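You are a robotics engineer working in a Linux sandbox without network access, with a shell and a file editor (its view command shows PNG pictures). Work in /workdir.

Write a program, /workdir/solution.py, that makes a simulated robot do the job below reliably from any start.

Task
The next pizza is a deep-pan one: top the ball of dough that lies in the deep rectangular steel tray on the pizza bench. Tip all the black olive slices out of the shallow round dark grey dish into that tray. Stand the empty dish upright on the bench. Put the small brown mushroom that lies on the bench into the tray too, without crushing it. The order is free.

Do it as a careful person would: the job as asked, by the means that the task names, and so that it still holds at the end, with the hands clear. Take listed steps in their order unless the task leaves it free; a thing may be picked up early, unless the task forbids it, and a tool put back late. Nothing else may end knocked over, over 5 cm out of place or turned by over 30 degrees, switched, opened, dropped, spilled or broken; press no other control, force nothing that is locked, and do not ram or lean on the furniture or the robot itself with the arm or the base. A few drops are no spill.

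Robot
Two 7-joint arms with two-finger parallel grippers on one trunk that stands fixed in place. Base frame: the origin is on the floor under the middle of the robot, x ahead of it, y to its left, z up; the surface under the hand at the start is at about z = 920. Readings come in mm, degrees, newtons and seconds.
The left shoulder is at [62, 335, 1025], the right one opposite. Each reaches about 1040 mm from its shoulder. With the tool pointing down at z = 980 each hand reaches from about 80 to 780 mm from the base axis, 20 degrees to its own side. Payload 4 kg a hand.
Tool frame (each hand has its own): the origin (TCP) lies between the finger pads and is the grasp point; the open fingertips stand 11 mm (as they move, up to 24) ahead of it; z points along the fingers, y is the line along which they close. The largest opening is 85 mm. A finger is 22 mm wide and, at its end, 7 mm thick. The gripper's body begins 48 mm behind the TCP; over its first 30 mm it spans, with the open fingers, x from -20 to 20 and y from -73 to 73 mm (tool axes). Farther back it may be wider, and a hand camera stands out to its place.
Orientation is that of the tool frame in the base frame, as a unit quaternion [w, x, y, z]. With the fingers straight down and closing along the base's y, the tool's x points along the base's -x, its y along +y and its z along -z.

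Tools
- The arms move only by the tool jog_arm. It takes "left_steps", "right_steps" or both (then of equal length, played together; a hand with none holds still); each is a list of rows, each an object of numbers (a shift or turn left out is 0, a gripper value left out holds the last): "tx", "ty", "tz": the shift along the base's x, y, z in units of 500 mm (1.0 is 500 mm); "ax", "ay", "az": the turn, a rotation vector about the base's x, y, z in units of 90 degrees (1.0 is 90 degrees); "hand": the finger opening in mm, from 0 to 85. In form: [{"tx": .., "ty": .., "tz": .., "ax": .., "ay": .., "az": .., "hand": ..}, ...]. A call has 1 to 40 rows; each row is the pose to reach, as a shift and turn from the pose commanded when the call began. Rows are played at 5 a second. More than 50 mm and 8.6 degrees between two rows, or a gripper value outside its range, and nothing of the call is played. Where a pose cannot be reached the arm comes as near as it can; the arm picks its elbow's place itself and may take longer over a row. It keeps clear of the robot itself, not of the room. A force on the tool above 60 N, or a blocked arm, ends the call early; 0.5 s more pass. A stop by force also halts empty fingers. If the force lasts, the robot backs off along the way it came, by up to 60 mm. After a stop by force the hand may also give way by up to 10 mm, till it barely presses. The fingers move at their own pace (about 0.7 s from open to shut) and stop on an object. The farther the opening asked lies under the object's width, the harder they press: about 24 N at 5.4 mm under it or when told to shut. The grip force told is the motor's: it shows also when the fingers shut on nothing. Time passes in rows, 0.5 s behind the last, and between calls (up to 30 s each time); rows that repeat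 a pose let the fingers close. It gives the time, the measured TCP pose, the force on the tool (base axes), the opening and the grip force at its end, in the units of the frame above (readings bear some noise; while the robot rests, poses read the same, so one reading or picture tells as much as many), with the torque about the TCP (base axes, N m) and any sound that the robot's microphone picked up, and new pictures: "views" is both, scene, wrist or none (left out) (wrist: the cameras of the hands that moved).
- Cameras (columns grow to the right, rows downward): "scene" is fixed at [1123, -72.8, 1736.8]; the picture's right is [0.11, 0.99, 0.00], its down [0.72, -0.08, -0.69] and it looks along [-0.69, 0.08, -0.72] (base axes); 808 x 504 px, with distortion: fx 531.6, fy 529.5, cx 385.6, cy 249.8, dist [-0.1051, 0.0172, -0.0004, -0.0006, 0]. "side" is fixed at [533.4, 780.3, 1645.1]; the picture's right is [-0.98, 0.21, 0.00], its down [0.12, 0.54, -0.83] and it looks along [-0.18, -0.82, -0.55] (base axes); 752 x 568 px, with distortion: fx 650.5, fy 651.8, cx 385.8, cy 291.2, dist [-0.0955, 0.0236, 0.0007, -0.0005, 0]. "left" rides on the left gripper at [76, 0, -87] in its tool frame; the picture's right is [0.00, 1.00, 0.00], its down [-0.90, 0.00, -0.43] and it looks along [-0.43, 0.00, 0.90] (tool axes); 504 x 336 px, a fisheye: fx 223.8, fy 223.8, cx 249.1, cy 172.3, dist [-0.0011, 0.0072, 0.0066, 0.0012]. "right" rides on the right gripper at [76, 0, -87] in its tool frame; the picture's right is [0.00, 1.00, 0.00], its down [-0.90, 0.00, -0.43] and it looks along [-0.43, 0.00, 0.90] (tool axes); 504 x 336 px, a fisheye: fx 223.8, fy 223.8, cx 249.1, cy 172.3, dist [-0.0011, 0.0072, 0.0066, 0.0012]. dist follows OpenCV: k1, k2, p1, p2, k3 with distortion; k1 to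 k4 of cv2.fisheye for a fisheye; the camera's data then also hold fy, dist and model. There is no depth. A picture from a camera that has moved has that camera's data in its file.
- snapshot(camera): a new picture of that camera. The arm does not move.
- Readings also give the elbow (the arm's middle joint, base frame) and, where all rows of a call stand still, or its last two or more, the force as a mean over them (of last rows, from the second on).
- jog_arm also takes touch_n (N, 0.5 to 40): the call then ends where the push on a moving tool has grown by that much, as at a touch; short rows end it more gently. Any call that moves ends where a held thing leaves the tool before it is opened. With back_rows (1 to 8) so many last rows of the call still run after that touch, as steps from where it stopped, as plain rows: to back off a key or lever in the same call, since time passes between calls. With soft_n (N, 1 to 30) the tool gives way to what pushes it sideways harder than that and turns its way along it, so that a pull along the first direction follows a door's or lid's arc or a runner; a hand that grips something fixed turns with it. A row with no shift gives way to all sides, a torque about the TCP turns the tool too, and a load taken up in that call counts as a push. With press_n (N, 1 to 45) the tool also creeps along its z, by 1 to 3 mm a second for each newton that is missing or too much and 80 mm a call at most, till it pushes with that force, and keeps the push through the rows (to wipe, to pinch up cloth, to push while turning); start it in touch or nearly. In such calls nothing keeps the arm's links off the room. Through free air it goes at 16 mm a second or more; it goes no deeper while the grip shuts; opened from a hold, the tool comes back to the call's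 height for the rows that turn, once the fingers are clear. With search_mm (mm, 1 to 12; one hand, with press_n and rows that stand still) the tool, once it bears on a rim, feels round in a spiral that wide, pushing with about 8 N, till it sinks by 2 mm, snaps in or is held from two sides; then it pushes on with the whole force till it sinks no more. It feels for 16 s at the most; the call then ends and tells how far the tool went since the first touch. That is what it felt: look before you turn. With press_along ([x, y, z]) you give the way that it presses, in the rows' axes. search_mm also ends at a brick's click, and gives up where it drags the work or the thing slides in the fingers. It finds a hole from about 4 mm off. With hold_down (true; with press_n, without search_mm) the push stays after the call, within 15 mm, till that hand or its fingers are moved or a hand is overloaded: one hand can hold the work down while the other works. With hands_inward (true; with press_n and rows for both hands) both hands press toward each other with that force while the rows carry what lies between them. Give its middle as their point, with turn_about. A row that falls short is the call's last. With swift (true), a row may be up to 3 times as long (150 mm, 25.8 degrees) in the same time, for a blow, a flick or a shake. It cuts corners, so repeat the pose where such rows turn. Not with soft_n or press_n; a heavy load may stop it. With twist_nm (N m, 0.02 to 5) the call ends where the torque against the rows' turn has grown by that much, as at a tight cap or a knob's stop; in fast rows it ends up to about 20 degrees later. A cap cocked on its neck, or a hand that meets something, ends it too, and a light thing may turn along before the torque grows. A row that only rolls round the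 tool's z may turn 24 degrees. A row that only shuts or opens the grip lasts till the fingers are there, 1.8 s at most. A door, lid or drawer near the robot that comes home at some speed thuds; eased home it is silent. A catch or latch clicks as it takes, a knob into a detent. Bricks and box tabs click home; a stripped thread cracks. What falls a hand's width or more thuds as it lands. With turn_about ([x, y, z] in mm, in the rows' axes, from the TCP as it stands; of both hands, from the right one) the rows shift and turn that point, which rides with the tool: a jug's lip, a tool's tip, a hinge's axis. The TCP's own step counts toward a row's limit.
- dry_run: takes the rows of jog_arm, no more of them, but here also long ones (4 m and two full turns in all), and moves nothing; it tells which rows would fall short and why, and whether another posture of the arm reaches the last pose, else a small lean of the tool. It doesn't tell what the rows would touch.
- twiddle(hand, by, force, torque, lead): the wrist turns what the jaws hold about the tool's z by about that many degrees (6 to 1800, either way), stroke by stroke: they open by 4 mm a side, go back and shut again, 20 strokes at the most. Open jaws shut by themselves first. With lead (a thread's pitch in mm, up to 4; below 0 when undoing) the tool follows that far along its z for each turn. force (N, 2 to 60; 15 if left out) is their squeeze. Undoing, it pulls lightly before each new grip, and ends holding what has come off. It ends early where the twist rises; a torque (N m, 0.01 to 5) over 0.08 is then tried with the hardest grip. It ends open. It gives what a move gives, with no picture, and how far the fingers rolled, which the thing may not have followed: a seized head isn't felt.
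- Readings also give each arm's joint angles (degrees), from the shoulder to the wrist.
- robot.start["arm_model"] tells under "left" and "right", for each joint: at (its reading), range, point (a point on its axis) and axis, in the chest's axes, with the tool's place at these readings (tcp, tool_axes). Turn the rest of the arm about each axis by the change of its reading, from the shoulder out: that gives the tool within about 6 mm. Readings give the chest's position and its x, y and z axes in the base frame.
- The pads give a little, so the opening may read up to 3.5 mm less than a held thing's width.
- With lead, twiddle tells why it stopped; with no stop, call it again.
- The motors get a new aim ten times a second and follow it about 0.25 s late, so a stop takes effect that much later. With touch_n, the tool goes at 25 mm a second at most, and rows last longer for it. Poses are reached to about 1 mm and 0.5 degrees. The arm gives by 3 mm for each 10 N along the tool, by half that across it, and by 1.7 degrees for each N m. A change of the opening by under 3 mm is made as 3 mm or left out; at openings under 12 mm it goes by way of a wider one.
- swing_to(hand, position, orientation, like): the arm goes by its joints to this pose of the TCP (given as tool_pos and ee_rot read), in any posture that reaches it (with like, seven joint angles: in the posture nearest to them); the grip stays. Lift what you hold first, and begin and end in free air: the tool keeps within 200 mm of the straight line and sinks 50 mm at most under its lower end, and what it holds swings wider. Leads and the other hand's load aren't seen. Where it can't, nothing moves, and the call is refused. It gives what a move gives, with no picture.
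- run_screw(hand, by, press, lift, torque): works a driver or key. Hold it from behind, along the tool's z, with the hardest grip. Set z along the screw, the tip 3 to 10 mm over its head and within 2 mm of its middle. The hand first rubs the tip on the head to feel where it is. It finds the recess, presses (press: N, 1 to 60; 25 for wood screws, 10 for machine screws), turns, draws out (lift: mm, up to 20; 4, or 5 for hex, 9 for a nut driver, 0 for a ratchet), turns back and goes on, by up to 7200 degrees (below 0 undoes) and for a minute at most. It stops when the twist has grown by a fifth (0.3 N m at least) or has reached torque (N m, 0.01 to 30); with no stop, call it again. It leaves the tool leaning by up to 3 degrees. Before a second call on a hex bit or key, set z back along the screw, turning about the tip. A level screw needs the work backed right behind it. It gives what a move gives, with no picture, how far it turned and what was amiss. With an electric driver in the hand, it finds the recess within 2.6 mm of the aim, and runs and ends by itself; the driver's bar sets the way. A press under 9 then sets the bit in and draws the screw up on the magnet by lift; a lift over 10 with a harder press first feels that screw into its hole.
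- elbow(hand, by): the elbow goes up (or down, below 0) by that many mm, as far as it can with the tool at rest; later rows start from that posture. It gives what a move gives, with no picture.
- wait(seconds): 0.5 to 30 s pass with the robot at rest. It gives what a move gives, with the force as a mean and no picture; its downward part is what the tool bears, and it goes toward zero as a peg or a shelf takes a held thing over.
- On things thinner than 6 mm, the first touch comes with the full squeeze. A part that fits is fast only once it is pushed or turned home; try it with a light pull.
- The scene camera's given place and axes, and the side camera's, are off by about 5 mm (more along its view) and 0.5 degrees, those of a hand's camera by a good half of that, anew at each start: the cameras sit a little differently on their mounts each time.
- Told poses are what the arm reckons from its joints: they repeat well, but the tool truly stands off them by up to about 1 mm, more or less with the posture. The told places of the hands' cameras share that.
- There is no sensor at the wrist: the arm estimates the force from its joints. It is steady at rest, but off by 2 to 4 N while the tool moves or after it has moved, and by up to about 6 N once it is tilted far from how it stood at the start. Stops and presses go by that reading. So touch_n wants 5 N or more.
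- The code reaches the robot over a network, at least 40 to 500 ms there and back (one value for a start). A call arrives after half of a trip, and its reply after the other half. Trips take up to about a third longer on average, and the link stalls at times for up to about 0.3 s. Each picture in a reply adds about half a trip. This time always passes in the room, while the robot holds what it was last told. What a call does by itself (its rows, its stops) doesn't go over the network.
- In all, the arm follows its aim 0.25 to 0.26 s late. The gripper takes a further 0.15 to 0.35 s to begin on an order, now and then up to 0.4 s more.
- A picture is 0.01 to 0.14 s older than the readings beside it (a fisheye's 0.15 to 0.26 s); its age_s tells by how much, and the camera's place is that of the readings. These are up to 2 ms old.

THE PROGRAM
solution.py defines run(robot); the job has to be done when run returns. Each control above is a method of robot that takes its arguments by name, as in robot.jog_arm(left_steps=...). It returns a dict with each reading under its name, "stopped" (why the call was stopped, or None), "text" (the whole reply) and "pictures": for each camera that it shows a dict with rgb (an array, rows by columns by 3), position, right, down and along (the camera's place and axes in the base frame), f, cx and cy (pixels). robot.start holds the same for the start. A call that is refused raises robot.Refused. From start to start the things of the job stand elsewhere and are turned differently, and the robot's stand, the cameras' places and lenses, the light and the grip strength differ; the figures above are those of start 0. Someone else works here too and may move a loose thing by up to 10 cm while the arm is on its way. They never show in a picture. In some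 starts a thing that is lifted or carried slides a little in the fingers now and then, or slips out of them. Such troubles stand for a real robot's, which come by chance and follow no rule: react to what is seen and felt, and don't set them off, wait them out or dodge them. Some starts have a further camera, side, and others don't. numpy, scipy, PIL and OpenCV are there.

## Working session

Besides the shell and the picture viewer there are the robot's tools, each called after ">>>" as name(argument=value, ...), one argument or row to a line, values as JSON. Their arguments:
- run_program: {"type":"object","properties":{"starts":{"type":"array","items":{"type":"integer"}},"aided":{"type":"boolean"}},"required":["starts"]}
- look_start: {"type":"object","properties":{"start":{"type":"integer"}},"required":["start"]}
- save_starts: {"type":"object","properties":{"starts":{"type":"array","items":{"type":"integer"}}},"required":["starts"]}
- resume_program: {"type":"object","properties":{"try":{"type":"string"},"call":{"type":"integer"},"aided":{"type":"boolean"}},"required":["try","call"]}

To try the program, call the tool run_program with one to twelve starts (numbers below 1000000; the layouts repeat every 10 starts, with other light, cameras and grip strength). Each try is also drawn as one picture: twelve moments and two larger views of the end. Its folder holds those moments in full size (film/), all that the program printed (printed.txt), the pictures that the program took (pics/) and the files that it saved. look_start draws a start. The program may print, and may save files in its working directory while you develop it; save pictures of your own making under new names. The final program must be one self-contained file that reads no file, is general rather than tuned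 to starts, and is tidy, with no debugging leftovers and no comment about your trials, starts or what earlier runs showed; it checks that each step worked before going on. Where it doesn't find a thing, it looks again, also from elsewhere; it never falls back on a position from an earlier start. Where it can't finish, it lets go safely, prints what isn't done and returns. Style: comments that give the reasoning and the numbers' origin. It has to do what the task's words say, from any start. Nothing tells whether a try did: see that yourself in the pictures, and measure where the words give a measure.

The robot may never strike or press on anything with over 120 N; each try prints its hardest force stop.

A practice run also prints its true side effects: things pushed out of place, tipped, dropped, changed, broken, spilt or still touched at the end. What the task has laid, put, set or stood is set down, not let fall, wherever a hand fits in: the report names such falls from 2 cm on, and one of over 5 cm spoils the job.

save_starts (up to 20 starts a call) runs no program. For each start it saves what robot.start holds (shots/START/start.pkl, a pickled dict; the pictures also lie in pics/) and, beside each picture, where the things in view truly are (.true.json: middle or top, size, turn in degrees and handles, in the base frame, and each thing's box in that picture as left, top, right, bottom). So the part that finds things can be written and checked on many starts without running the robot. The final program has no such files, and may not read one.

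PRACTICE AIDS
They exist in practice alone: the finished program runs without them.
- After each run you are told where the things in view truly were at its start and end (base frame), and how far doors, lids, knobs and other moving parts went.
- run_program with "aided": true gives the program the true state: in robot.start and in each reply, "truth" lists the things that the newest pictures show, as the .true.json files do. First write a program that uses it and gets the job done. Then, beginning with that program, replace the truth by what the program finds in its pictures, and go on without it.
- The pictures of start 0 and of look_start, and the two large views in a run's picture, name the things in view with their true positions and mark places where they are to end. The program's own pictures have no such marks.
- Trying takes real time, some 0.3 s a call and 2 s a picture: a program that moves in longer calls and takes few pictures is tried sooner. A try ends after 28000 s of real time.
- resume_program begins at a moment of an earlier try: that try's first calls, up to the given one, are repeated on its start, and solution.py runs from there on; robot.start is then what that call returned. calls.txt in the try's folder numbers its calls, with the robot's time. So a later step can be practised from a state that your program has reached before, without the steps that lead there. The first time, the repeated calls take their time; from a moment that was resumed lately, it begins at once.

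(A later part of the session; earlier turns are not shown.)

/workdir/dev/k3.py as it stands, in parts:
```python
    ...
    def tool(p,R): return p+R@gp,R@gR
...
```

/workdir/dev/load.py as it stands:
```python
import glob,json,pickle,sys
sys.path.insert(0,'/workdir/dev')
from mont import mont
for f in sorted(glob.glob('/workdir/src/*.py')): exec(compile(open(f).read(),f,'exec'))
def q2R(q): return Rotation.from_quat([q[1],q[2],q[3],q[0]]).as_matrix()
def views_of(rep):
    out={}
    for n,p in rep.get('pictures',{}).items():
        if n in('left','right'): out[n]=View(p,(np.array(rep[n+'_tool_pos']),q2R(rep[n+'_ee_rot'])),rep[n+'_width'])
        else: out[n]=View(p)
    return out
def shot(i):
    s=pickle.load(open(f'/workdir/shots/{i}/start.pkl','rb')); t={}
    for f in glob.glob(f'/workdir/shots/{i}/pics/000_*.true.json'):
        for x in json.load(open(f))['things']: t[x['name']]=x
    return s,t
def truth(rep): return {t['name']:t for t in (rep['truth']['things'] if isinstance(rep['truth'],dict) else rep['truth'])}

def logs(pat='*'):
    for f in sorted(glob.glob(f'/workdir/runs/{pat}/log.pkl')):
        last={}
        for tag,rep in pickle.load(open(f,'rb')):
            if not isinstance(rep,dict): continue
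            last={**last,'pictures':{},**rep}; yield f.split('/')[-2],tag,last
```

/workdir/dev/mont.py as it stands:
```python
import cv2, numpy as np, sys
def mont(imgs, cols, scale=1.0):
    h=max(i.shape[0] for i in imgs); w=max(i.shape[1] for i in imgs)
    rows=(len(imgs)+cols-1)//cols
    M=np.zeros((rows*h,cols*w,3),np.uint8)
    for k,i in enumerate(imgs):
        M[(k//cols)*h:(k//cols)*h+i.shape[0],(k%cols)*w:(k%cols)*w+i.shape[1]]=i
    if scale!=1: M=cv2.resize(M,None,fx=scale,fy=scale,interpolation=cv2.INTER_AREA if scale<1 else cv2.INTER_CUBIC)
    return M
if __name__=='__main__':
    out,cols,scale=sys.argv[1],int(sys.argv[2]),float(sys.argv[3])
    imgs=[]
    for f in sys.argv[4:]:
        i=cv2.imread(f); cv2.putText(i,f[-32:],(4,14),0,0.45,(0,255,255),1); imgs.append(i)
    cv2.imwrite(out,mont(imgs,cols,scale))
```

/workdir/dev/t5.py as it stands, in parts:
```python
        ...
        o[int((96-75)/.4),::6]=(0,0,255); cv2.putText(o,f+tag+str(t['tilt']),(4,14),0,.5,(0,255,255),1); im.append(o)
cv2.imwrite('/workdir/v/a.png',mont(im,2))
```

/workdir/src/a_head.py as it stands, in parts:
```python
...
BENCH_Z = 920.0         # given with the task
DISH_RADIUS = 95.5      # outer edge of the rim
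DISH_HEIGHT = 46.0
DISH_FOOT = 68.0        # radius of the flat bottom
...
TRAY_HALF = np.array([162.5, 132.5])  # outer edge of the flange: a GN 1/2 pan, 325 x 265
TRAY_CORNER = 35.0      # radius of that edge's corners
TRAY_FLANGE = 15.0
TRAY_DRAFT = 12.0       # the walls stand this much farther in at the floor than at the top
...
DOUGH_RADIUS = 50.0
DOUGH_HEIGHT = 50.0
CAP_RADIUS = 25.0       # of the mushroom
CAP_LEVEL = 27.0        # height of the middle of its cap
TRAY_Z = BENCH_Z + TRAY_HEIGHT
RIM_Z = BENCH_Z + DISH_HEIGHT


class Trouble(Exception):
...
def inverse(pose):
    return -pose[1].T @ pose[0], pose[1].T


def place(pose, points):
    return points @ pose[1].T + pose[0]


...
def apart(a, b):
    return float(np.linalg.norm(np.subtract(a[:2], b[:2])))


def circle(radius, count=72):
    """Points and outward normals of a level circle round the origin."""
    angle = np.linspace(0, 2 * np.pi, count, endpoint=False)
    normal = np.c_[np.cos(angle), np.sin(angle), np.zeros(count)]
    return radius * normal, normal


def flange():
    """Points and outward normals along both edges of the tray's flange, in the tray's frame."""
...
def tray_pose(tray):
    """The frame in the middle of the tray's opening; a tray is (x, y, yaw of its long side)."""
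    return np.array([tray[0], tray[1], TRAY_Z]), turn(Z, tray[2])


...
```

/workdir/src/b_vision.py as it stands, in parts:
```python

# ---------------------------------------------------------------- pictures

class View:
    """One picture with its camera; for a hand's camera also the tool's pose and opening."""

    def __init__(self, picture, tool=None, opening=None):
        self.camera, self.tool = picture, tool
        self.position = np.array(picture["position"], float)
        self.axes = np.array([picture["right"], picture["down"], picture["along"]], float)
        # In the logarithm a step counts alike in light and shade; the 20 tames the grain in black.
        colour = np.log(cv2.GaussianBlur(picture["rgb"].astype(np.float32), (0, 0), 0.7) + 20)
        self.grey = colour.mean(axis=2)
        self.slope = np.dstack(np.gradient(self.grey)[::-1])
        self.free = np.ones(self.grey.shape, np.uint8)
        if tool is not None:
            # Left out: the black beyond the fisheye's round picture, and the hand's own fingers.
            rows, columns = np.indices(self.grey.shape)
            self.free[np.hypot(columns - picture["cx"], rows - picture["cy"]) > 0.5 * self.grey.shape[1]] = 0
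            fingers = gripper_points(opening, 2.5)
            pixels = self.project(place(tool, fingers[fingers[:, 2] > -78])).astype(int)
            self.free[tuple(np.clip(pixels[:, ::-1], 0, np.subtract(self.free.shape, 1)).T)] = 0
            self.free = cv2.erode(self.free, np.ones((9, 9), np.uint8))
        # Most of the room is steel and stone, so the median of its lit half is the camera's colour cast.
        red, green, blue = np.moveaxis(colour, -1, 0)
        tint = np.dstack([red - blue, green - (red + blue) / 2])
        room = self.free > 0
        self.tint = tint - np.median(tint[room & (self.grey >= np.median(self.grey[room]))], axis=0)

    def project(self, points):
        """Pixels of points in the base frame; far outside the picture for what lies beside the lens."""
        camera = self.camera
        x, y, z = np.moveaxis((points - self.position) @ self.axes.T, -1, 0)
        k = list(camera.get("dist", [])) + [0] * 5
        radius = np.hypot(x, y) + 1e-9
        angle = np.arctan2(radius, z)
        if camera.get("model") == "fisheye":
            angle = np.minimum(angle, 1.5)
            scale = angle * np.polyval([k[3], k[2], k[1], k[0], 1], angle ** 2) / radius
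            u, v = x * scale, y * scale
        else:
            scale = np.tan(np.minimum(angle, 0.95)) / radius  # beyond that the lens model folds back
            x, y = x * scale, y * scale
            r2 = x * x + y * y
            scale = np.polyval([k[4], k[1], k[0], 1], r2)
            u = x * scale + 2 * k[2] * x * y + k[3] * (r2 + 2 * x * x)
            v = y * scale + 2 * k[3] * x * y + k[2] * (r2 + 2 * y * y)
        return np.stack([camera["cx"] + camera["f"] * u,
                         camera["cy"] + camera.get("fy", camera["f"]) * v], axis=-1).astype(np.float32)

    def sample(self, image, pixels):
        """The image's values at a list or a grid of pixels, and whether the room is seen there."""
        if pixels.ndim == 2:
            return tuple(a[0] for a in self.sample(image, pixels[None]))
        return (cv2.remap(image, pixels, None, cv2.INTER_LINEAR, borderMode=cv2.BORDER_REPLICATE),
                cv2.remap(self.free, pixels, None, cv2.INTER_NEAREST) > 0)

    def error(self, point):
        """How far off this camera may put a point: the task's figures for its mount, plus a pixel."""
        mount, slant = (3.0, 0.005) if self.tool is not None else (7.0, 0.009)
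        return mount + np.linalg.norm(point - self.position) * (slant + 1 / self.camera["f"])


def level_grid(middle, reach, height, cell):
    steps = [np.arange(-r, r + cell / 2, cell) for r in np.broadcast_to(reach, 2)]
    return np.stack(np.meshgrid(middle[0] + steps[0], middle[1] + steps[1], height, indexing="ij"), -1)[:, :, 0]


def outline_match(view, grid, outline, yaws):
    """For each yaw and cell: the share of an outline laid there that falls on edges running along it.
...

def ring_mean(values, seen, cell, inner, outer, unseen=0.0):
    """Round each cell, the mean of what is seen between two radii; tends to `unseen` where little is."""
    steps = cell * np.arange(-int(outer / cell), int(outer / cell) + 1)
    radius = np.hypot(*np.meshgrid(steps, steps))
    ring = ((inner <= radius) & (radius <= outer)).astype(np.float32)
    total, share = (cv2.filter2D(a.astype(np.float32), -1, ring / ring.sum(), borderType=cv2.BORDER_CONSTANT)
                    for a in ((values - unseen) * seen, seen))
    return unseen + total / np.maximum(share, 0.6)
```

>>> run_program(
  starts=[2,5],
)

```text
start 2: the program ran to its end; ended at 27 s after 16 calls; force stops 0; side effects: none; picture: runs/010_start2/film.png
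truly, at the start (base frame, mm): stoneware dish middle [450.0, -63.0, 943.0], turned 90.0 degrees; dough tray middle [710.0, 20.0, 970.0], turned 90.0 degrees; pizza bench top [727.0, -310.0, 920.0], turned 90.0 degrees; mushroom middle [639.0, 264.0, 942.0], turned -174.0 degrees; baking paper middle [615.0, -353.0, 924.0], its own corners [[782.0, -515.0, 971.0], [783.0, -197.0, 970.0], [438.0, -178.0, 920.0], [438.0, -526.0, 921.0]], 100% lying open; pizza middle [618.0, -348.0, 923.0]; pepper strip middle [641.0, -465.0, 929.0]; top bench unit drawer middle [578.0, -290.0, 744.0], slid to 0.0 (shut 0.0, open 475.0)
truly, at the end (base frame, mm): stoneware dish middle [450.0, -63.0, 943.0], turned 90.0 degrees; dough tray middle [710.0, 20.0, 970.0], turned 90.0 degrees; pizza bench top [727.0, -310.0, 920.0], turned 90.0 degrees; mushroom middle [639.0, 264.0, 942.0], turned -174.0 degrees; baking paper middle [615.0, -353.0, 924.0], its own corners [[782.0, -515.0, 971.0], [783.0, -197.0, 970.0], [438.0, -178.0, 920.0], [438.0, -526.0, 921.0]], 100% lying open; pizza middle [618.0, -348.0, 923.0]; pepper strip middle [641.0, -465.0, 929.0]
truly, parts that move: top bench unit drawer slides from 0 (shut) to 475 (open) mm: 0 at the start, 0 to 0 on the way, 0 at the end
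 7 at its end (1 is at the shoulder); short by 412.0 mm and 0.0 degrees; no clear posture reaches the last pose from here) 

{'stopped': None, 'right hand would fall short': "row 1 (row 1: the arm would meet the robot's body; short by 157.0 mm and 0.0 degrees; no clear posture reaches the last pose from here; it does with the tool turned by [-11.0, 11.0, 0.0] degrees about the base axes)"}
TEXT right hand would fall short: row 1 (row 1: the arm would meet the robot's body; short by 157.0 mm and 0.0 degrees; no clear posture reaches the last pose from here; it does with the tool turned by [-11.0, 11.0, 0.0] degrees about the base axes) 

{'stopped': None, 'time_s': 17.2, 'left_tool_pos': [348.2, 143.1, 1270.8], 'left_ee_rot': [-0.001, -0.001, 1.0, 0.001], 'left_ft_force': [1.6, 0.5, -1.1], 'left_moment': [-0.01, 0.19, 0.03], 'left_width': 85.2, 'left_finger_force': 0.0, 'left_joint angles': [26.4, 8.8, -8.6, 55.0, 1.5, 116.4, 145.7], 'left_elbow': [119.0, 307.3, 1441.1], 'right_tool_pos': [340.0, -300.1, 1200.2], 'right_ee_rot': [0.0, 0.001, 1.0, 0.0], 'right_ft_force': [0.7, -1.6, -1.4], 'right_moment': [0.4, 0.13, -0.03], 'right_width': 85.2, 'right_finger_force': 0.0, 'right_joint angles': [20.4, -4.0, 13.1, 82.0, 1.0, 101.9, 172.8], 'right_elbow': [35.0, -344.9, 1444.9], 'chest position': [0.1, 0.1, 1024.9], 'chest axes': [[1.0, 0.0, 0.0], [0.0, 1.0, 0.0], [0.0, 0.0, 1.0]]}
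TEXT time_s: 17.2
left_tool_pos: [348.2, 143.1, 1270.8]
left_ee_rot: [-0.001, -0.001, 1.0, 0.001]
left_ft_force: [1.6, 0.5, -1.1]
left_moment: [-0.01, 0.19, 0.03]
left_width: 85.2
left_finger_force: 0.0
left_joint angles: [26.4, 8.8, -8.6, 55.0, 1.5, 116.4, 145.7]
left_elbow: [119.0, 307.3, 1441.1]
right_tool_pos: [340.0, -300.1, 1200.2]
right_ee_rot: [0.0, 0.001, 1.0, 0.0]
right_ft_force: [0.7, -1.6, -1.4]
right_moment: [0.4, 0.13, -0.03]
right_width: 85.2
right_finger_force: 0.0
right_joint angles: [20.4, -4.0, 13.1, 82.0, 1.0, 101.9, 172.8]
right_elbow: [35.0, -344.9, 1444.9]
chest position: [0.1, 0.1, 1024.9]
chest axes: [[1.0, 0.0, 0.0], [0.0, 1.0, 0.0], [0.0, 0.0, 1.0]] 

{'stopped': None, 'every row is in reach': ''}
TEXT every row is in reach 

0.0 0.1 85.2 [0.8, -1.6, -1.4]
0.0 0.1 85.2 [0.8, -1.4, -1.5]
0.0 0.0 85.2 [0.9, -1.6, -1.6]
0.0 0.0 85.2 [0.8, -1.8, -1.5]
0.2 0.1 85.2 [0.7, -1.4, -1.5]
0.0 0.1 85.2 [0.6, -1.7, -1.5]
0.1 0.0 85.2 [0.9, -1.7, -1.5]
0.1 0.0 85.2 [0.7, -1.5, -1.5]
REFUSED it found no way there; nothing moved
{'stopped': None, 'taken': ''}
TEXT taken

start 5: the program ran to its end; ended at 15 s after 16 calls; force stops 0; side effects: none; picture: runs/010_start5/film.png
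truly, at the start (base frame, mm): stoneware dish middle [400.0, -63.0, 943.0], turned 90.0 degrees; dough tray middle [660.0, 20.0, 970.0], turned 90.0 degrees; pizza bench top [677.0, -310.0, 920.0], turned 90.0 degrees; mushroom middle [481.0, 229.0, 942.0], turned 111.0 degrees; baking paper middle [565.0, -353.0, 924.0], its own corners [[732.0, -515.0, 971.0], [733.0, -197.0, 970.0], [388.0, -178.0, 920.0], [388.0, -526.0, 921.0]], 100% lying open; pizza middle [568.0, -348.0, 923.0]; pepper strip middle [591.0, -465.0, 929.0]; top bench unit drawer middle [528.0, -290.0, 744.0], slid to 0.0 (shut 0.0, open 475.0)
truly, at the end (base frame, mm): stoneware dish middle [400.0, -63.0, 943.0], turned 90.0 degrees; dough tray middle [660.0, 20.0, 970.0], turned 90.0 degrees; pizza bench top [677.0, -310.0, 920.0], turned 90.0 degrees; mushroom middle [481.0, 229.0, 942.0], turned 111.0 degrees; baking paper middle [565.0, -353.0, 924.0], its own corners [[732.0, -515.0, 971.0], [733.0, -197.0, 970.0], [388.0, -178.0, 920.0], [388.0, -526.0, 921.0]], 100% lying open; pizza middle [568.0, -348.0, 923.0]; pepper strip middle [591.0, -465.0, 929.0]
truly, parts that move: top bench unit drawer slides from 0 (shut) to 475 (open) mm: 0 at the start, 0 to 0 on the way, 0 at the end
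 1: joint 1, 6 at its end (1 is at the shoulder); short by 404.0 mm and 0.0 degrees; no clear posture reaches the last pose from here) 

{'stopped': None, 'right hand would fall short': "row 1 (row 1: the arm would meet the robot's body; short by 16.0 mm and 0.0 degrees; no clear posture reaches the last pose from here; it does with the tool turned by [-11.0, 11.0, 0.0] degrees about the base axes)"}
TEXT right hand would fall short: row 1 (row 1: the arm would meet the robot's body; short by 16.0 mm and 0.0 degrees; no clear posture reaches the last pose from here; it does with the tool turned by [-11.0, 11.0, 0.0] degrees about the base axes) 

{'stopped': None, 'time_s': 4.0, 'left_tool_pos': [344.7, 150.7, 1271.6], 'left_ee_rot': [0.001, 0.0, 1.0, -0.001], 'left_ft_force': [0.1, -0.3, 0.6], 'left_moment': [0.06, 0.16, -0.25], 'left_width': 85.1, 'left_finger_force': 0.1, 'left_joint angles': [26.8, 7.6, -6.6, 56.2, 0.9, 116.1, 147.0], 'left_elbow': [111.1, 309.9, 1441.8], 'right_tool_pos': [340.1, -300.0, 1199.7], 'right_ee_rot': [0.001, 0.0, 1.0, 0.002], 'right_ft_force': [0.8, -0.2, 0.8], 'right_moment': [-0.01, 0.23, -0.02], 'right_width': 85.1, 'right_finger_force': 0.1, 'right_joint angles': [25.1, -4.3, 17.4, 82.3, 1.1, 101.7, 172.5], 'right_elbow': [35.1, -348.2, 1445.0], 'chest position': [0.0, 0.2, 1024.7], 'chest axes': [[1.0, 0.0, 0.0], [0.0, 1.0, 0.0], [0.0, 0.0, 1.0]]}
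TEXT time_s: 4.0
left_tool_pos: [344.7, 150.7, 1271.6]
left_ee_rot: [0.001, 0.0, 1.0, -0.001]
left_ft_force: [0.1, -0.3, 0.6]
left_moment: [0.06, 0.16, -0.25]
left_width: 85.1
left_finger_force: 0.1
left_joint angles: [26.8, 7.6, -6.6, 56.2, 0.9, 116.1, 147.0]
left_elbow: [111.1, 309.9, 1441.8]
right_tool_pos: [340.1, -300.0, 1199.7]
right_ee_rot: [0.001, 0.0, 1.0, 0.002]
right_ft_force: [0.8, -0.2, 0.8]
right_moment: [-0.01, 0.23, -0.02]
right_width: 85.1
right_finger_force: 0.1
right_joint angles: [25.1, -4.3, 17.4, 82.3, 1.1, 101.7, 172.5]
right_elbow: [35.1, -348.2, 1445.0]
chest position: [0.0, 0.2, 1024.7]
chest axes: [[1.0, 0.0, 0.0], [0.0, 1.0, 0.0], [0.0, 0.0, 1.0]] 

{'stopped': None, 'every row is in reach': ''}
TEXT every row is in reach 

0.1 0.2 85.1 [0.7, -0.4, 0.7]
0.0 0.0 85.1 [0.7, -0.3, 0.8]
0.0 0.0 85.1 [0.7, -0.3, 0.7]
0.1 0.0 85.1 [0.8, -0.3, 0.8]
0.1 0.0 85.1 [0.8, -0.3, 0.8]
0.1 0.0 85.1 [0.8, -0.3, 0.8]
0.1 0.1 85.1 [0.7, -0.3, 0.8]
0.0 0.0 85.1 [0.7, -0.3, 0.8]
REFUSED it found no way there; nothing moved
{'stopped': None, 'taken': ''}
TEXT taken
```

```bash
cd /workdir; head -c 900 runs/010_start2/printed.txt; echo; echo ----; head -c 900 runs/010_start5/printed.txt; cat runs/010_start2/calls.txt | cut -c1-200 | head -8; cat dev/e4.py
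```

```text
{'stopped': None, 'right hand would fall short': 'row 2, 3, 4, 5, 6, 7 (row 2: joint 6, 7 at its end (1 is at the shoulder); short by 105.0 mm and 62.0 degrees; another posture of the arm reaches the last pose)'}
TEXT right hand would fall short: row 2, 3, 4, 5, 6, 7 (row 2: joint 6, 7 at its end (1 is at the shoulder); short by 105.0 mm and 62.0 degrees; another posture of the arm reaches the last pose) 

{'stopped': None, 'right hand would fall short': 'row 1 (row 1: joint 6, 7 at its end (1 is at the shoulder); short by 412.0 mm and 0.0 degrees; no clear posture reaches the last pose from here)'}
TEXT right hand would fall short: row 1 (row 1: joint 6, 7 at its end (1 is at the shoulder); short by 412.0 mm and 0.0 degrees; no clear posture reaches the last pose from here) 

{'stopped': None, 'right hand would fall short': "row 1 (row 1: the arm would meet the robot's body; short by 15
----
{'stopped': None, 'every row is in reach': ''}
TEXT every row is in reach 

{'stopped': None, 'right hand would fall short': 'row 1 (row 1: joint 1, 6 at its end (1 is at the shoulder); short by 404.0 mm and 0.0 degrees; no clear posture reaches the last pose from here)'}
TEXT right hand would fall short: row 1 (row 1: joint 1, 6 at its end (1 is at the shoulder); short by 404.0 mm and 0.0 degrees; no clear posture reaches the last pose from here) 

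{'stopped': None, 'right hand would fall short': "row 1 (row 1: the arm would meet the robot's body; short by 16.0 mm and 0.0 degrees; no clear posture reaches the last pose from here; it does with the tool turned by [-11.0, 11.0, 0.0] degrees about the base axes)"}
TEXT right hand would fall short: row 1 (row 1: the arm would meet the robot's body; short by 16.0 mm and 0.0 degrees; no clear posture reaches the last pose from here; it does wi1 0.1 s dry_run
2 0.1 s dry_run
3 0.2 s dry_run
4 17.2 s swing_to
5 18.3 s wait
6 18.3 s dry_run
7 19.4 s wait
8 20.4 s wait
def main(robot,log):
    T=truth(robot.start)
    L=Arm(robot,'left',log); A=Arm(robot,'right',log)
    t=np.array(T['dough tray']['centre'])
    L.go([([380,380,1180],DOWN)],tag='park')
    sg=-1; out=[]
    for phi,psi in ((125,0),(150,0),(180,30),(125,0)):
        c=np.array(T['stoneware dish']['centre'])
        gp,gR=dish_grip(sg,phi,psi)
        tool=lambda p,R:(p+R@gp,R@gR)
        g,R0=tool(np.r_[c[:2],966.],rot(Z,sg*(180-phi if psi==0 else 20)))
        rec=[]
        def rep(tag):
            d=truth(A.last)['stoneware dish']; p=np.array(A.get('tool_pos')); R=q2R(A.get('ee_rot'))
            rec.append((tag,R.T@(np.array(d['centre'])-p),A.get('width')))
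        A.go([(g-R0[:,2]*110,R0,20)],tag='pre',views='wrist')
        A.go([(g,R0,20)],mm=15,tag='at')
        A.go([(g,R0,0)]*5,tag='shut'); rep('shut')
        A.go([(g+[0,0,10],R0)],mm=4,tag='l10')
        A.go([(g+[0,0,115],R0)],mm=20,tag='lift'); rep('lift')
        way=[]
        for (a,z),az in zip(((25,1065),(45,1035),(60,1020),(75,1015),(90,1015),(105,1020),(120,1020)),(35,50,60,65,70,73,75)):
            d=rot(Z,sg*az)@X
            way.append(tool(*dish_pose(np.r_[t[:2],z]-d*25-[10,0,0],sg*az,a)))
            A.go(way[-1:],mm=20,deg=3,tag=str(a)); rep(a)
        A.go([(p+[0,0,15],R) for p,R in way[::-1]]+[(g+[0,0,115],R0)],tag='back'); rep('back')
        out.append(f"{phi} {psi} g={A.get('finger_force')} {rec[0][1].round()} "+' '.join(f"{t}:{(v-rec[0][1])[0]:.0f},{(v-rec[0][1])[1]:.0f},{(v-rec[0][1])[2]:.0f}/{w}" for t,v,w in rec))
        A.go([(g+[0,0,20],R0)],mm=25,tag='down')
        A.go([(g+[0,0,1],R0)],mm=5,tag='down')
        A.go([(A.p,R0,20)]*4,tag='open')
        A.go([(g-R0[:,2]*110,R0,20)],mm=20,tag='pre')
        T=truth(A.last)
    print('\n'.join(out))
```

```bash
cd /workdir; python3 - <<'EOF'
s=open('src/b_vision.py').read()
old=s[s.index("        # Most of the room is steel"):s.index("    def project")]
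new='''        # Most of the room is steel and stone: the lit half gives the camera's exposure and colour cast.
        lit = (self.free > 0) & (self.grey >= np.median(self.grey[self.free > 0]))
        red, green, blue = np.moveaxis(colour, -1, 0)
        self.grey, self.warmth, self.green = (
            a - np.median(a[lit]) for a in (self.grey, red - blue, green - (red + blue) / 2))

'''
s=s.replace(old,new)
s=s.replace('''
class View:''','''
EDGE = 0.03  # the step in log brightness per pixel that counts as half an edge; grain stays under it


class View:''')
open('src/b_vision.py','w').write(s)
EOF
cd dev; cat > t7.py <<'EOF'
from load import *
D=[];B=[];G=[]
def stats(v,c,z,rs):
    P=np.vstack([circle(r,24)[0] for r in rs])+[c[0],c[1],z]; px=v.project(P)
    o=[v.sample(a,px) for a in (v.grey,v.warmth,v.green,np.linalg.norm(v.slope,axis=2))]
    return [a.mean() for a,s in o] if o[0][1].mean()>.9 else None
for i in range(0,40):
    s,t=shot(i); V=views_of(s)
    for n,v in V.items():
        c=np.array(t['stoneware dish']['centre'][:2])
        g=level_grid((550,0),(520,720),965,3)
        m=next(outline_match(v,g,circle(96,180),[0])); m[np.hypot(*np.moveaxis(g[...,:2]-c,-1,0))<60]=0
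        k=np.unravel_index(m.argmax(),m.shape)
        D.append(stats(v,c,945,(10,25,40)))
        if m.max()>.55: B.append(stats(v,g[k],945,(10,25,40)))
        d=np.array(t['dough tray']['centre'][:2])+[30,0]
        a,b=stats(v,d,950,(10,22,34)),stats(v,d,950,(62,70))
        if a and b: G.append(a+list(np.subtract(a,b)))
for n,a in (('dish',D),('rival',B),('dough',G)):
    a=np.array([x for x in a if x]); print(n,len(a)); print(np.percentile(a,[0,5,50,95,100],axis=0).round(2))
im=[]
for f,tag,rep in logs('00[45]*'):
    if 'left' in rep['pictures'] and 'truth' in rep and 'mushroom' in truth(rep):
        t=truth(rep)['mushroom']; v=views_of(rep)['left']; print(f,tag,t['centre'],t['tilt'],np.round(stats(v,t['centre'],t['centre'][2],(4,10,16)) or 0,2))
        if t['tilt']>20: im.append(v.camera['rgb'][:,:,::-1])
cv2.imwrite('/workdir/v/a.png',mont(im,3))
EOF
python3 t7.py
```

```text
dish 160
[[-1.1   0.03 -0.06  0.05]
 [-0.97  0.06 -0.06  0.07]
 [-0.75  0.11 -0.04  0.11]
 [-0.53  0.15 -0.02  0.18]
 [-0.37  0.17 -0.02  0.21]]
rival 25
[[-0.18  0.04  0.01  0.09]
 [-0.17  0.04  0.01  0.09]
 [-0.07  0.06  0.02  0.11]
 [ 0.04  0.09  0.02  0.12]
 [ 0.21  0.09  0.02  0.13]]
dough 95
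[[ 0.1  -0.    0.01  0.01 -0.25 -0.03  0.   -0.1 ]
 [ 0.11  0.03  0.02  0.01 -0.09 -0.    0.01 -0.07]
 [ 0.25  0.08  0.03  0.01  0.28  0.07  0.03 -0.03]
 [ 0.42  0.12  0.04  0.02  0.69  0.13  0.04 -0.01]
 [ 0.59  0.13  0.04  0.02  0.87  0.16  0.04  0.  ]]
004_start0 lift [317.0, 215.0, 994.0] 1 [-0.46  0.43  0.02  0.02]
004_start0 above [316.0, 215.0, 942.0] 0 [-0.04  0.48  0.03  0.03]
004_start1 lift [427.0, 145.0, 943.0] 152 0
004_start1 above [421.0, 147.0, 941.0] 167 [-0.29  0.13  0.02  0.06]
004_start3 lift [479.0, 99.0, 993.0] 0 0
004_start3 above [480.0, 99.0, 942.0] 0 [-0.66  0.5   0.03  0.02]
004_start5 lift [481.0, 230.0, 994.0] 0 [-0.78  0.47  0.03  0.02]
004_start5 above [482.0, 230.0, 942.0] 0 [-0.55  0.49  0.04  0.02]
005_start1 open [337.0, 120.0, 942.0] 0 [-0.68  0.48  0.04  0.02]
005_start1 open [336.0, 120.0, 942.0] 0 [-0.68  0.49  0.03  0.02]
005_start1 open [336.0, 120.0, 942.0] 0 [-0.69  0.48  0.03  0.02]
005_start1 open [336.0, 120.0, 942.0] 0 [-0.67  0.48  0.03  0.01]
005_start1 open [336.0, 120.0, 942.0] 0 [-0.66  0.48  0.04  0.01]
005_start1 open [336.0, 120.0, 942.0] 0 [-0.66  0.48  0.03  0.02]
005_start3 open [479.0, 99.0, 942.0] 0 [-0.76  0.5   0.04  0.01]
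005_start3 open [479.0, 99.0, 942.0] 0 [-0.76  0.5   0.04  0.01]
005_start3 open [479.0, 99.0, 942.0] 0 [-0.75  0.49  0.04  0.01]
005_start3 open [479.0, 99.0, 942.0] 0 [-0.74  0.49  0.03  0.01]
005_start3 open [479.0, 98.0, 942.0] 0 [-0.73  0.5   0.04  0.01]
005_start3 open [479.0, 98.0, 942.0] 0 [-0.74  0.5   0.04  0.02]
```

View /workdir/v/a.png

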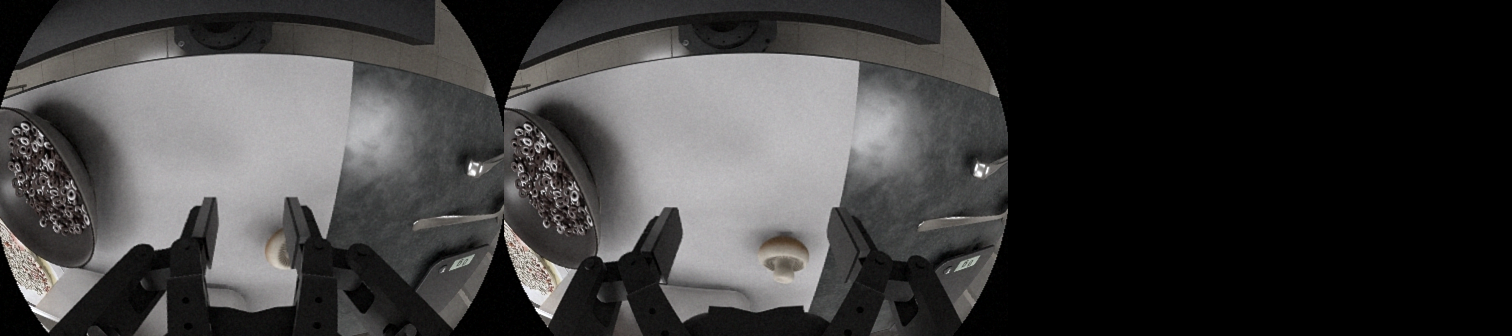

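```bash
cd /workdir; cat > src/c_find.py <<'EOF'


# ---------------------------------------------------------------- finding the things

def agree(views, grid, scores, least):
    """Where the cameras together see a thing: (x, y, index of its variant), or None.

    scores holds for each view an array over variants and cells. Each view's peaks are widened by
    its error before they are summed; those that score `least` there are then averaged, the
    exact cameras counting most. What only looks alike lies at another height, and falls apart."""
    cell = grid[1, 0, 0] - grid[0, 0, 0]
    plays = [int(1.5 * view.error(grid.mean(axis=(0, 1))) / cell) + 1 for view in views]
    total = sum(ndimage.maximum_filter(np.maximum(score, 0) ** 2, (1, 2 * play + 1, 2 * play + 1))
                for score, play in zip(scores, plays))
    variant, i, j = np.unravel_index(total.argmax(), total.shape)
    places, weights = [], []
    for view, score, play in zip(views, scores, plays):
        window = np.s_[max(i - 2 * play, 0):i + 2 * play + 1, max(j - 2 * play, 0):j + 2 * play + 1]
        peak = score[variant][window]
        if peak.max() >= least:
            places.append(grid[window][peak >= 0.97 * peak.max()].mean(axis=0))
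            weights.append((peak.max() / view.error(places[-1])) ** 2)
    return np.r_[np.average(places, axis=0, weights=weights)[:2], variant] if places else None


def search_grid(near, size, height, cell):
    """Round a thing's last place as far as it may have been moved, or else all that the arms reach."""
    if near is None:
        return level_grid((500, 0), np.add((350, 600), size), height, 1.5 * cell)
    return level_grid(near, MOVED_BY + size, height, cell)


def find_tray(views, near=None):
    """The tray's (x, y, yaw), by the two edges of its flange, which lie 2 mm under its rounded top."""
    grid = search_grid(near, TRAY_HALF[0] + 15, TRAY_Z - 2, 2.5)
    yaws = np.arange(0, 180, 2.5) if near is None else near[2] + np.arange(-35, 36, 2.5)
    scores = [np.array(list(outline_match(view, grid, flange(), yaws))) for view in views]
    found = agree(views, grid, scores, 0.35)
    return None if found is None else np.r_[found[:2], yaws[int(found[2])]]


def find_dish(views, near=None):
    """The middle of the upright dish, by its rim. Among other bowls it is the one that is dark inside."""
    grid = search_grid(near, DISH_RADIUS, RIM_Z, 1.5)
    scores = []
    for view in views:
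        score = next(outline_match(view, grid, circle(DISH_RADIUS, 180), [0]))
        if near is None:
            # Olives are half as bright as the lit room (-0.7 in the logarithm), cheese as bright as it.
            inside = ring_mean(*view.sample(view.grey, view.project(grid - 20 * Z)), grid, 0, 45)
            score = score * np.clip(inside / -0.45, 0, 1)
        scores.append(score[None])
    found = agree(views, grid, scores, 0.5)
    return None if found is None else found[:2]


def brown(view):
    """0 to 1 for the mushroom's hue. Its cap's warmth is 0.45, its pale underside's 0.15; olives and
    sauce have less green than it, oil and crust more."""
    warmth = (np.clip(view.warmth / 0.15, 0, 1) + np.clip(view.warmth / 0.4, 0, 1)) / 2
    return warmth * np.clip(2 - np.abs(view.green - 0.08 * view.warmth) / 0.025, 0, 1)


def blob_match(view, values, grid, radius):
    """For each cell: by how much a disc there stands out against the ring round it."""
    values, seen = view.sample(values, view.project(grid))
    return (ring_mean(values, seen, grid, 0, radius) - ring_mean(values, seen, grid, radius + 2, radius + 16))[None]


def find_mushroom(views, near=None, height=BENCH_Z + CAP_LEVEL):
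    """The middle of the mushroom: a brown spot of its size with nothing brown round it."""
    grid = search_grid(near, CAP_RADIUS, height, 1.5)
    scores = [blob_match(view, brown(view), grid, CAP_RADIUS) for view in views]
    found = agree(views, grid, scores, 0.35)
    return None if found is None else found[:2]


def find_dough(views, tray):
    """The middle of the dough in the tray's frame: it is brighter and yellower than the steel round it."""
    grid = level_grid(tray, TRAY_HALF[0], BENCH_Z + DOUGH_HEIGHT / 2, 3)
    fits = (np.abs(place(inverse(tray_pose(tray)), grid)[..., :2]) < TRAY_HALF - TRAY_FLANGE - DOUGH_RADIUS).all(2)
    scores = [fits * blob_match(view, 3 * view.warmth + 8 * view.green + 0.3 * view.grey, grid, DOUGH_RADIUS)
              for view in views]
    found = agree(views, grid, scores, 0.2)
    return None if found is None else place(inverse(tray_pose(tray)), np.r_[found[:2], 0])[:2]
EOF
python3 - <<'EOF'
s=open('src/b_vision.py').read()
s=s.replace("def ring_mean(values, seen, cell, inner, outer, unseen=0.0):","def ring_mean(values, seen, grid, inner, outer):")
s=s.replace("tends to `unseen` where little is.\"\"\"\n","it fades where little is seen.\"\"\"\n    cell = grid[1, 0, 0] - grid[0, 0, 0]\n")
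s=s.replace("((values - unseen) * seen, seen)","(values * seen, seen)").replace("return unseen + total","return total")
open('src/b_vision.py','w').write(s)
s=open('src/a_head.py').read()
s=s.replace("TRAY_FLANGE = 15.0","TRAY_FLANGE = 14.0").replace("DISH_HEIGHT = 46.0","DISH_HEIGHT = 45.0")
s=s.replace("RIM_Z = BENCH_Z + DISH_HEIGHT\n","RIM_Z = BENCH_Z + DISH_HEIGHT\nMOVED_BY = 130.0        # the task's 100 mm that a thing may be moved by, and room for error\n")
open('src/a_head.py','w').write(s)
EOF
cd dev; cat > t8.py <<'EOF'
from load import *
import time
def err(f,c): return '   None  ' if f is None else f'{f[0]-c[0]:+4.0f} {f[1]-c[1]:+4.0f}'
for i in range(0,40):
    s,t=shot(i); V=views_of(s); line=f'{i:2d}'
    for names in (('scene','side','left','right'),('scene','left','right')):
        vs=[V[n] for n in names]; t0=time.time()
        T=find_tray(vs); D=find_dish(vs); M=find_mushroom(vs); G=find_dough(vs,T)
        G=None if G is None else place(tray_pose(T),np.r_[G,0])
        c=np.array(t['dough tray']['centre'])
        line+=f" || T {err(T,c)} {T[2]:5.1f} D {err(D,t['stoneware dish']['centre'])} M {err(M,t['mushroom']['centre'])} G {err(G,c+[30,0,0])} {time.time()-t0:.1f}s"
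    print(line,flush=True)
EOF
python3 t8.py
```

```text
 0 || T   -3   +1  90.0 D   -1   +1 M   -1   +2 G   -7   +9 3.0s || T   -6   +3  90.0 D   -1   +1 M   -2   +3 G   -8  +11 2.2s
 1 || T   -2   -1  90.0 D   -1   -2 M   -1   -4 G   -6   -0 2.8s || T   -2   -1  90.0 D   -2   -2 M   -1   -4 G   -7   -1 2.0s
 2 || T   +6   +1  90.0 D   -4   -2 M   -1   -3 G   -4   +0 2.7s || T  +11   +1  90.0 D   -3   -2 M   -1   -4 G   -5   +2 1.5s
 3 || T   -0   -3  90.0 D   -3   -1 M   -0   -3 G   -4   -3 1.8s || T   +1   -4  90.0 D   -2   -1 M   +0   -3 G   -4   -4 1.5s
 4 || T   -2   -2  90.0 D   -2   -0 M   -4   -2 G  -21   +1 2.4s || T   -2   -1  90.0 D   -2   +0 M   -4   -2 G  -23   -1 2.0s
 5 || T   -2   -0  90.0 D   -0   +0 M   -1   -2 G   -4   +3 1.9s || T   -4   -1  90.0 D   -0   +0 M   -1   -3 G   -5   +3 2.0s
 6 || T   -2   -1  90.0 D   -0   -1 M   -1   -3 G   -8   -4 2.0s || T   -1   +0  90.0 D   +0   -1 M   -0   -2 G   -9   -3 1.4s
 7 || T   -2   -2  90.0 D   -2   -3 M   -2   -4 G   -6   +3 2.1s || T   -1   -1  90.0 D   -2   -3 M   -1   -4 G   -6   +4 1.4s
 8 || T   +4   +0  90.0 D   +4   -0 M   +4   -1 G   -2   +1 2.5s || T   +4   -0  90.0 D   +4   -0 M   +4   -1 G   -2   +1 1.9s
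 9 || T   +4   -1  90.0 D   -4   -3 M   -1   -3 G   -7   +0 2.7s || T   +3   -4  90.0 D   -4   -3 M   -3   -5 G  -10   -2 1.8s
10 || T   -1   +2  90.0 D   -1   +2 M   +0   +2 G   -4   +3 2.2s || T   +0   +2  90.0 D   -1   +2 M   +1   +2 G   -4   +4 1.5s
11 || T   -2   +3  90.0 D   -1   +2 M   +1   -2 G   -8   +2 2.1s || T   -3   +3  90.0 D   -1   +2 M   +0   -2 G   -8   +1 1.4s
12 || T   +1   +2  90.0 D   -1   +1 M   -1   +2 G  -11   +4 2.0s || T   -0   +3  90.0 D   -2   +1 M   -2   +3 G  -16   +3 1.3s
13 || T   +1   -2  90.0 D   +1   -1 M   +0   -2 G   -5   -0 2.1s || T   +1   -2  90.0 D   +1   -1 M   +1   -2 G   -5   -1 1.6s
14 || T   -1   -2  90.0 D   -2   +1 M   -4   -1 G   -7   +1 2.7s || T   -7   -1  90.0 D   -2   +1 M   -5   -1 G   -9   +2 1.9s
15 || T   -1   -3  90.0 D   -3   +1 M   -2   +1 G   -8   -2 2.5s || T   -1   -3  90.0 D   -3   +1 M   -2   +1 G   -9   -1 2.0s
16 || T   -3   +2  90.0 D   -3   +3 M   -2   +0 G  -10   +4 2.5s || T   -4   +1  90.0 D   -3   +3 M   -3   +0 G  -12   +3 1.9s
17 || T   -1   +2  90.0 D   -1   -0 M   -2   +0 G   -9   +4 2.5s || T   +0   +3  90.0 D   -0   +0 M   -1   +1 G  -11   +5 1.9s
18 || T   -0   +1  90.0 D   +2   +1 M   +1   -1 G   -5   +3 2.5s || T   +1   +2  90.0 D   +3   +2 M   +2   -1 G   -5   +4 1.4s
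19 || T   -4   -5  90.0 D   +1   -0 M   -2   +2 G  -13   +3 2.0s || T   -6   -4  90.0 D   +2   -0 M   -2   +3 G  -15   +0 1.5s
20 || T   -3   -0  90.0 D   -2   +1 M   -1   -3 G   -8   +0 1.8s || T   -5   -1  90.0 D   -2   +0 M   -1   -3 G  -10   +1 1.5s
21 || T   +4   -2  90.0 D   -0   -1 M   +0   -3 G   +1   +2 1.8s || T   +4   -2  90.0 D   -1   -1 M   +0   -3 G   +2   +3 1.5s
22 || T   +1   -0  90.0 D   +1   -1 M   +7   +5 G   -1   +3 1.9s || T   +1   +1  90.0 D   +2   -1 M   +8   +6 G   -1   +5 2.1s
23 || T   +0   -6  90.0 D   -1   -2 M   -0   -4 G   -5   -6 2.0s || T   +1   -6  90.0 D   -1   -2 M   -0   -4 G   -5   -5 1.4s
24 || T   -2   +0  90.0 D   -2   -1 M   -3   -3 G   -8   +0 2.0s || T   -2   +2  90.0 D   -3   -1 M   -4   -2 G   -9   +2 1.3s
25 || T   -3   +1  90.0 D   -3   +0 M   -3   -1 G   -6   +2 2.0s || T   -4   +1  90.0 D   -3   +0 M   -3   -1 G   -7   +1 1.4s
26 || T   -1   -1  90.0 D   -3   +2 M   -2   +0 G   -5   -4 1.9s || T   -1   -1  90.0 D   -3   +3 M   -2   +0 G   -7   -4 1.4s
27 || T   -3   +1  90.0 D   -3   +1 M   -3   -2 G  -10   +7 2.0s || T   -3   +0  90.0 D   -3   +1 M   -3   -2 G  -12   +9 1.4s
28 || T   -6   -1  90.0 D   -3   +1 M   -2   -1 G  -11   +3 2.5s || T   -7   -1  90.0 D   -3   +1 M   -3   -1 G  -12   +1 1.8s
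29 || T   -5   +3  90.0 D   -3   +2 M   -3   +2 G   -7   -1 2.5s || T   -4   +4  90.0 D   -3   +2 M   -3   +1 G   -8   -2 1.9s
30 || T   -2   -1  90.0 D   -1   -1 M   +1   -1 G   -5   +2 2.5s || T   -0   -3  90.0 D   -1   -1 M   +1   -1 G   -6   +3 1.7s
31 || T   -0   -1  90.0 D   +1   -1 M   +1   -3 G   -4   -2 1.8s || T   -0   -1  90.0 D   +1   -1 M   +2   -3 G   -4   -2 1.5s
32 || T   +0   -4  90.0 D   -3   +0 M   -2   -3 G   -8   -2 1.8s || T   +1   -6  90.0 D   -4   +1 M   -3   -3 G  -10   -1 1.5s
33 || T   -4   -1  90.0 D   -1   +0 M   -2   -2 G   -8   -1 1.8s || T   -3   -0  90.0 D   -1   +0 M   -1   -2 G   -9   +0 1.4s
34 || T   -2   -2  90.0 D   -3   -2 M   -4   -1 G   -9   +1 1.9s || T   -1   -6  90.0 D   -3   -3 M   -4   -2 G  -10   +0 1.5s
35 || T   -1   +2  90.0 D   -1   +1 M   -0   +0 G   -5   +4 1.8s || T   -2   +1  90.0 D   -1   +0 M   -0   -0 G   -6   +2 1.5s
36 || T   +2   -2  90.0 D   -1   -2 M   -0   -4 G   -2   -3 1.8s || T   +2   -2  90.0 D   -1   -2 M   -0   -4 G   -3   -2 1.5s
37 || T   +2   -3  90.0 D   -4   -4 M   -2   -4 G   -2   +2 2.2s || T   +3   -5  90.0 D   -4   -4 M   -2   -4 G   -3   +2 1.6s
38 || T   -3   +0  90.0 D   -2   +1 M   -0   -1 G   -9   +3 1.9s || T   -3   +2  90.0 D   -2   +2 M   -0   -1 G   -9   +4 1.6s
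39 || T   +7   -2  90.0 D   -2   -2 M   +3   +0 G   -6   -4 2.0s || T   +7   +4  90.0 D   -2   -1 M   +3   +2 G   -7   -3 1.4s
```

```bash
cd /workdir; cat >> src/c_find.py <<'EOF'


def fit_rim(view, poses):
    """Which of these poses of the dish puts its rim best on edges of a close picture; None if none does.

    Each pixel of the rim counts alike here, so the near side, where the fingers are, counts most."""
    rim = circle(DISH_RADIUS, 120)[0]
    pixels = view.project(np.array([place(pose, rim) for pose in poses]))
    along = np.roll(pixels, 1, axis=1) - np.roll(pixels, -1, axis=1)
    length = np.linalg.norm(along, axis=2) + 1e-6
    slope, seen = view.sample(view.slope, pixels)
    strength, drift = (slope ** 2).sum(axis=2), ((slope * along).sum(axis=2) / length) ** 2
    on_edge = (strength - 2 * drift) / (strength + EDGE ** 2)
    score = (on_edge * seen * length).sum(axis=1) / ((seen * length).sum(axis=1) + 50)
    fit_rim.last = score.max()
    return int(score.argmax()) if score.max() > 0.3 else None
EOF
cd dev; cat > t9.py <<'EOF'
from load import *
E=[]
for f,tag,rep in logs():
    if tag in('pre','at','shut','','look') and 'right' in rep['pictures'] and 'truth' in rep:
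        t=truth(rep)['stoneware dish']; v=views_of(rep)['right']; c=np.array(t['centre'][:2])
        P=level_grid(c,24,RIM_Z,1).reshape(-1,3); k=fit_rim(v,[(p,np.eye(3)) for p in P]); s=fit_rim.last
        P2=level_grid(c+[0,50],24,RIM_Z,1.5).reshape(-1,3); fit_rim(v,[(p,np.eye(3)) for p in P2]); s2=fit_rim.last
        d=find_dish([v],c)
        print(f,tag,t['tilt'],None if k is None else (P[k][:2]-c).round(1),round(s,2),'wrong',round(s2,2),'plan',None if d is None else (d-c).round(1))
EOF
python3 t9.py
```

```text
002_start0 pre 0 [4. 0.] 0.69 wrong 0.24 plan [2.5 1.2]
002_start0 at 0 [ 3. -1.] 0.82 wrong 0.37 plan [2. 0.]
002_start0 shut 0 [3. 0.] 0.82 wrong 0.39 plan None
002_start0 pre 0 [-3.  0.] 0.72 wrong 0.23 plan [-0.4  0.4]
003_start9 pre 0 [3. 3.] 0.83 wrong 0.33 plan [3.2 2.5]
003_start9 at 0 [2. 1.] 0.74 wrong 0.29 plan None
003_start9 shut 1 [3. 0.] 0.81 wrong 0.29 plan None
003_start9 pre 0 [ 4. -3.] 0.85 wrong 0.31 plan [ 4.8 -3.5]
003_start9 look 0 [2. 3.] 0.9 wrong 0.3 plan None
006_start0 shut 0 [ 3. -2.] 0.87 wrong 0.37 plan None
006_start0 pre 0 [ 2. -2.] 0.87 wrong 0.32 plan [ 1.5 -2.5]
006_start0 shut 0 [ 3. -2.] 0.88 wrong 0.29 plan None
006_start0 pre 0 [ 0. -3.] 0.87 wrong 0.29 plan [-1.2 -3.5]
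006_start0 shut 0 [ 2. -1.] 0.89 wrong 0.33 plan None
006_start0 pre 0 [ 2. -2.] 0.83 wrong 0.3 plan [ 1.5 -2.5]
006_start0 shut 0 [ 4. -2.] 0.89 wrong 0.37 plan None
006_start0 pre 0 [-1. -4.] 0.87 wrong 0.34 plan [ 0.2 -3.5]
007_start11 pre 0 [1. 1.] 0.52 wrong 0.36 plan None
007_start11 pre 0 [ 4. -2.] 0.52 wrong 0.35 plan None
007_start11 pre 0 [2. 3.] 0.57 wrong 0.28 plan None
007_start11 pre 0 [-10.   2.] 0.5 wrong 0.29 plan None
007_start4 pre 0 [ 0. -3.] 0.8 wrong 0.28 plan [-1.5 -1.5]
007_start4 pre 0 [ 1. -4.] 0.85 wrong 0.29 plan [ 0.2 -3.5]
007_start4 pre 0 [5. 4.] 0.82 wrong 0.32 plan [3.7 2.8]
007_start4 pre 0 [ 1. -4.] 0.84 wrong 0.32 plan [ 0.7 -2.6]
007_start8 pre 0 [ 1. -1.] 0.77 wrong 0.33 plan [2.8 0.1]
007_start8 pre 0 [ 3. -2.] 0.82 wrong 0.35 plan [ 3.5 -0.3]
007_start8 pre 0 [6. 4.] 0.82 wrong 0.32 plan [6.2 4. ]
007_start8 pre 0 [ 2. -2.] 0.82 wrong 0.36 plan [2.5 0.2]
008_start11  0 [ 0. -1.] 0.49 wrong 0.35 plan None
008_start11  0 [-8. 10.] 0.5 wrong 0.35 plan None
```

```bash
cd /workdir/dev; cat > t9.py <<'EOF'
from load import *
import time
def box(r,step):
    return np.stack(np.meshgrid(*[np.arange(-a,a+.01,step) for a in r]),-1).reshape(-1,3)
im=[]
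for f,tag,rep in logs():
    if tag in('pre','at','shut','','look') and 'right' in rep['pictures'] and 'truth' in rep:
        t=truth(rep)['stoneware dish']; v=views_of(rep)['right']; c=np.r_[t['centre'][:2],RIM_Z]; t0=time.time()
        def fit(c):
            for r,st in (((18,18,9),3),((3,3,3),1)):
                P=c+box(r,st); k=fit_rim(v,[(p,np.eye(3)) for p in P])
                if k is None: break
                c=P[k]
            return c,fit_rim.last
        p,s=fit(c+[1,1,1]); _,s2=fit(c+[0,45,0])
        print(f,tag,t['tilt'],(p-c).round(1),((p-c)@v.tool[1]).round(1),round(s,2),'wrong',round(s2,2),round(time.time()-t0,2))
        if '11' in f:
            o=cv2.resize(v.camera['rgb'][:,:,::-1],None,fx=2,fy=2,interpolation=cv2.INTER_CUBIC)
            for q,col in((c,(0,255,0)),(p,(0,0,255))):
                for u in v.project(circle(DISH_RADIUS,60)[0]+q): cv2.circle(o,tuple(int(a) for a in (u+.25)*2),1,col,-1)
            im.append(o[:560,400:1008])
cv2.imwrite('/workdir/v/a.png',mont(im,3))
EOF
python3 t9.py
```

```text
002_start0 pre 0 [-2.  0.  3.] [ 1.  -0.1 -3.5] 0.71 wrong 0.25 0.08
002_start0 at 0 [ 3. -1.  0.] [-2.4  1.9  1. ] 0.82 wrong 0.39 0.08
002_start0 shut 0 [3. 0. 0.] [-1.5  2.3  1.2] 0.82 wrong 0.36 0.09
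002_start0 pre 0 [-1.  1. -2.] [ 1.4 -1.3  1.6] 0.75 wrong 0.27 0.08
003_start9 pre 0 [2. 3. 1.] [ 3.4  1.5 -0.3] 0.84 wrong 0.43 0.08
003_start9 at 0 [ 5.  0. -2.] [1.3 3.2 4.1] 0.86 wrong 0.29 0.07
003_start9 shut 1 [2. 0. 1.] [0.5 2.2 0. ] 0.87 wrong 0.4 0.09
003_start9 pre 0 [ 4. -3.  0.] [-1.9  4.   2.3] 0.85 wrong 0.39 0.08
003_start9 look 0 [ 2.  3. -1.] [-1.7  3.   1.5] 0.9 wrong 0.34 0.09
006_start0 shut 0 [ 3. -2.  0.] [-2.   2.6  1.4] 0.87 wrong 0.38 0.08
006_start0 pre 0 [ 2. -2.  0.] [-2.   1.8  1. ] 0.87 wrong 0.39 0.08
006_start0 shut 0 [ 1. -3.  1.] [-2.2  2.2 -1.2] 0.89 wrong 0.3 0.07
006_start0 pre 0 [ 3. -2. -4.] [-3.3  1.1  4.1] 0.88 wrong 0.32 0.09
006_start0 shut 0 [ 1. -2.  1.] [-1.8  1.5 -0.8] 0.9 wrong 0.34 0.08
006_start0 pre 0 [ 7.  0. -5.] [-1.4  3.7  7.6] 0.86 wrong 0.39 0.08
006_start0 shut 0 [ 4. -2.  0.] [-2.   3.5  1.9] 0.89 wrong 0.38 0.08
006_start0 pre 0 [ 4. -3. -4.] [-3.   1.6  5.4] 0.86 wrong 0.38 0.08
007_start11 pre 0 [ 8.  2. -6.] [2.  4.1 9.1] 0.77 wrong 0.42 0.08
007_start11 pre 0 [10. -2. -9.] [-2.   4.4 12.7] 0.82 wrong 0.38 0.08
007_start11 pre 0 [12.  6. -8.] [ 2.7  4.2 14.8] 0.77 wrong 0.28 0.07
007_start11 pre 0 [  8.   0. -10.] [-0.   2.1 12.6] 0.84 wrong 0.35 0.08
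007_start4 pre 0 [ 1. -2. -1.] [-2.   0.4  1.4] 0.8 wrong 0.36 0.08
007_start4 pre 0 [ 1. -4.  0.] [-4.   0.9  0.5] 0.85 wrong 0.37 0.08
007_start4 pre 0 [ 7.  2. -4.] [0.5 3.2 7.7] 0.84 wrong 0.41 0.08
007_start4 pre 0 [-2. -1.  2.] [-1.  -0.8 -2.7] 0.84 wrong 0.3 0.07
007_start8 pre 0 [1. 0. 1.] [-0.   1.4 -0.4] 0.78 wrong 0.4 0.09
007_start8 pre 0 [ 5. -2. -2.] [-2.   3.4  4.2] 0.83 wrong 0.39 0.08
007_start8 pre 0 [5. 4. 1.] [4.4 3.4 3.4] 0.83 wrong 0.38 0.08
007_start8 pre 0 [ 2. -2.  0.] [-2.   1.8  1. ] 0.82 wrong 0.37 0.08
008_start11  0 [ 9. -2. -9.] [-2.   3.5 12.2] 0.82 wrong 0.41 0.08
008_start11  0 [10. -2. -9.] [-2.   4.4 12.7] 0.88 wrong 0.37 0.08
```

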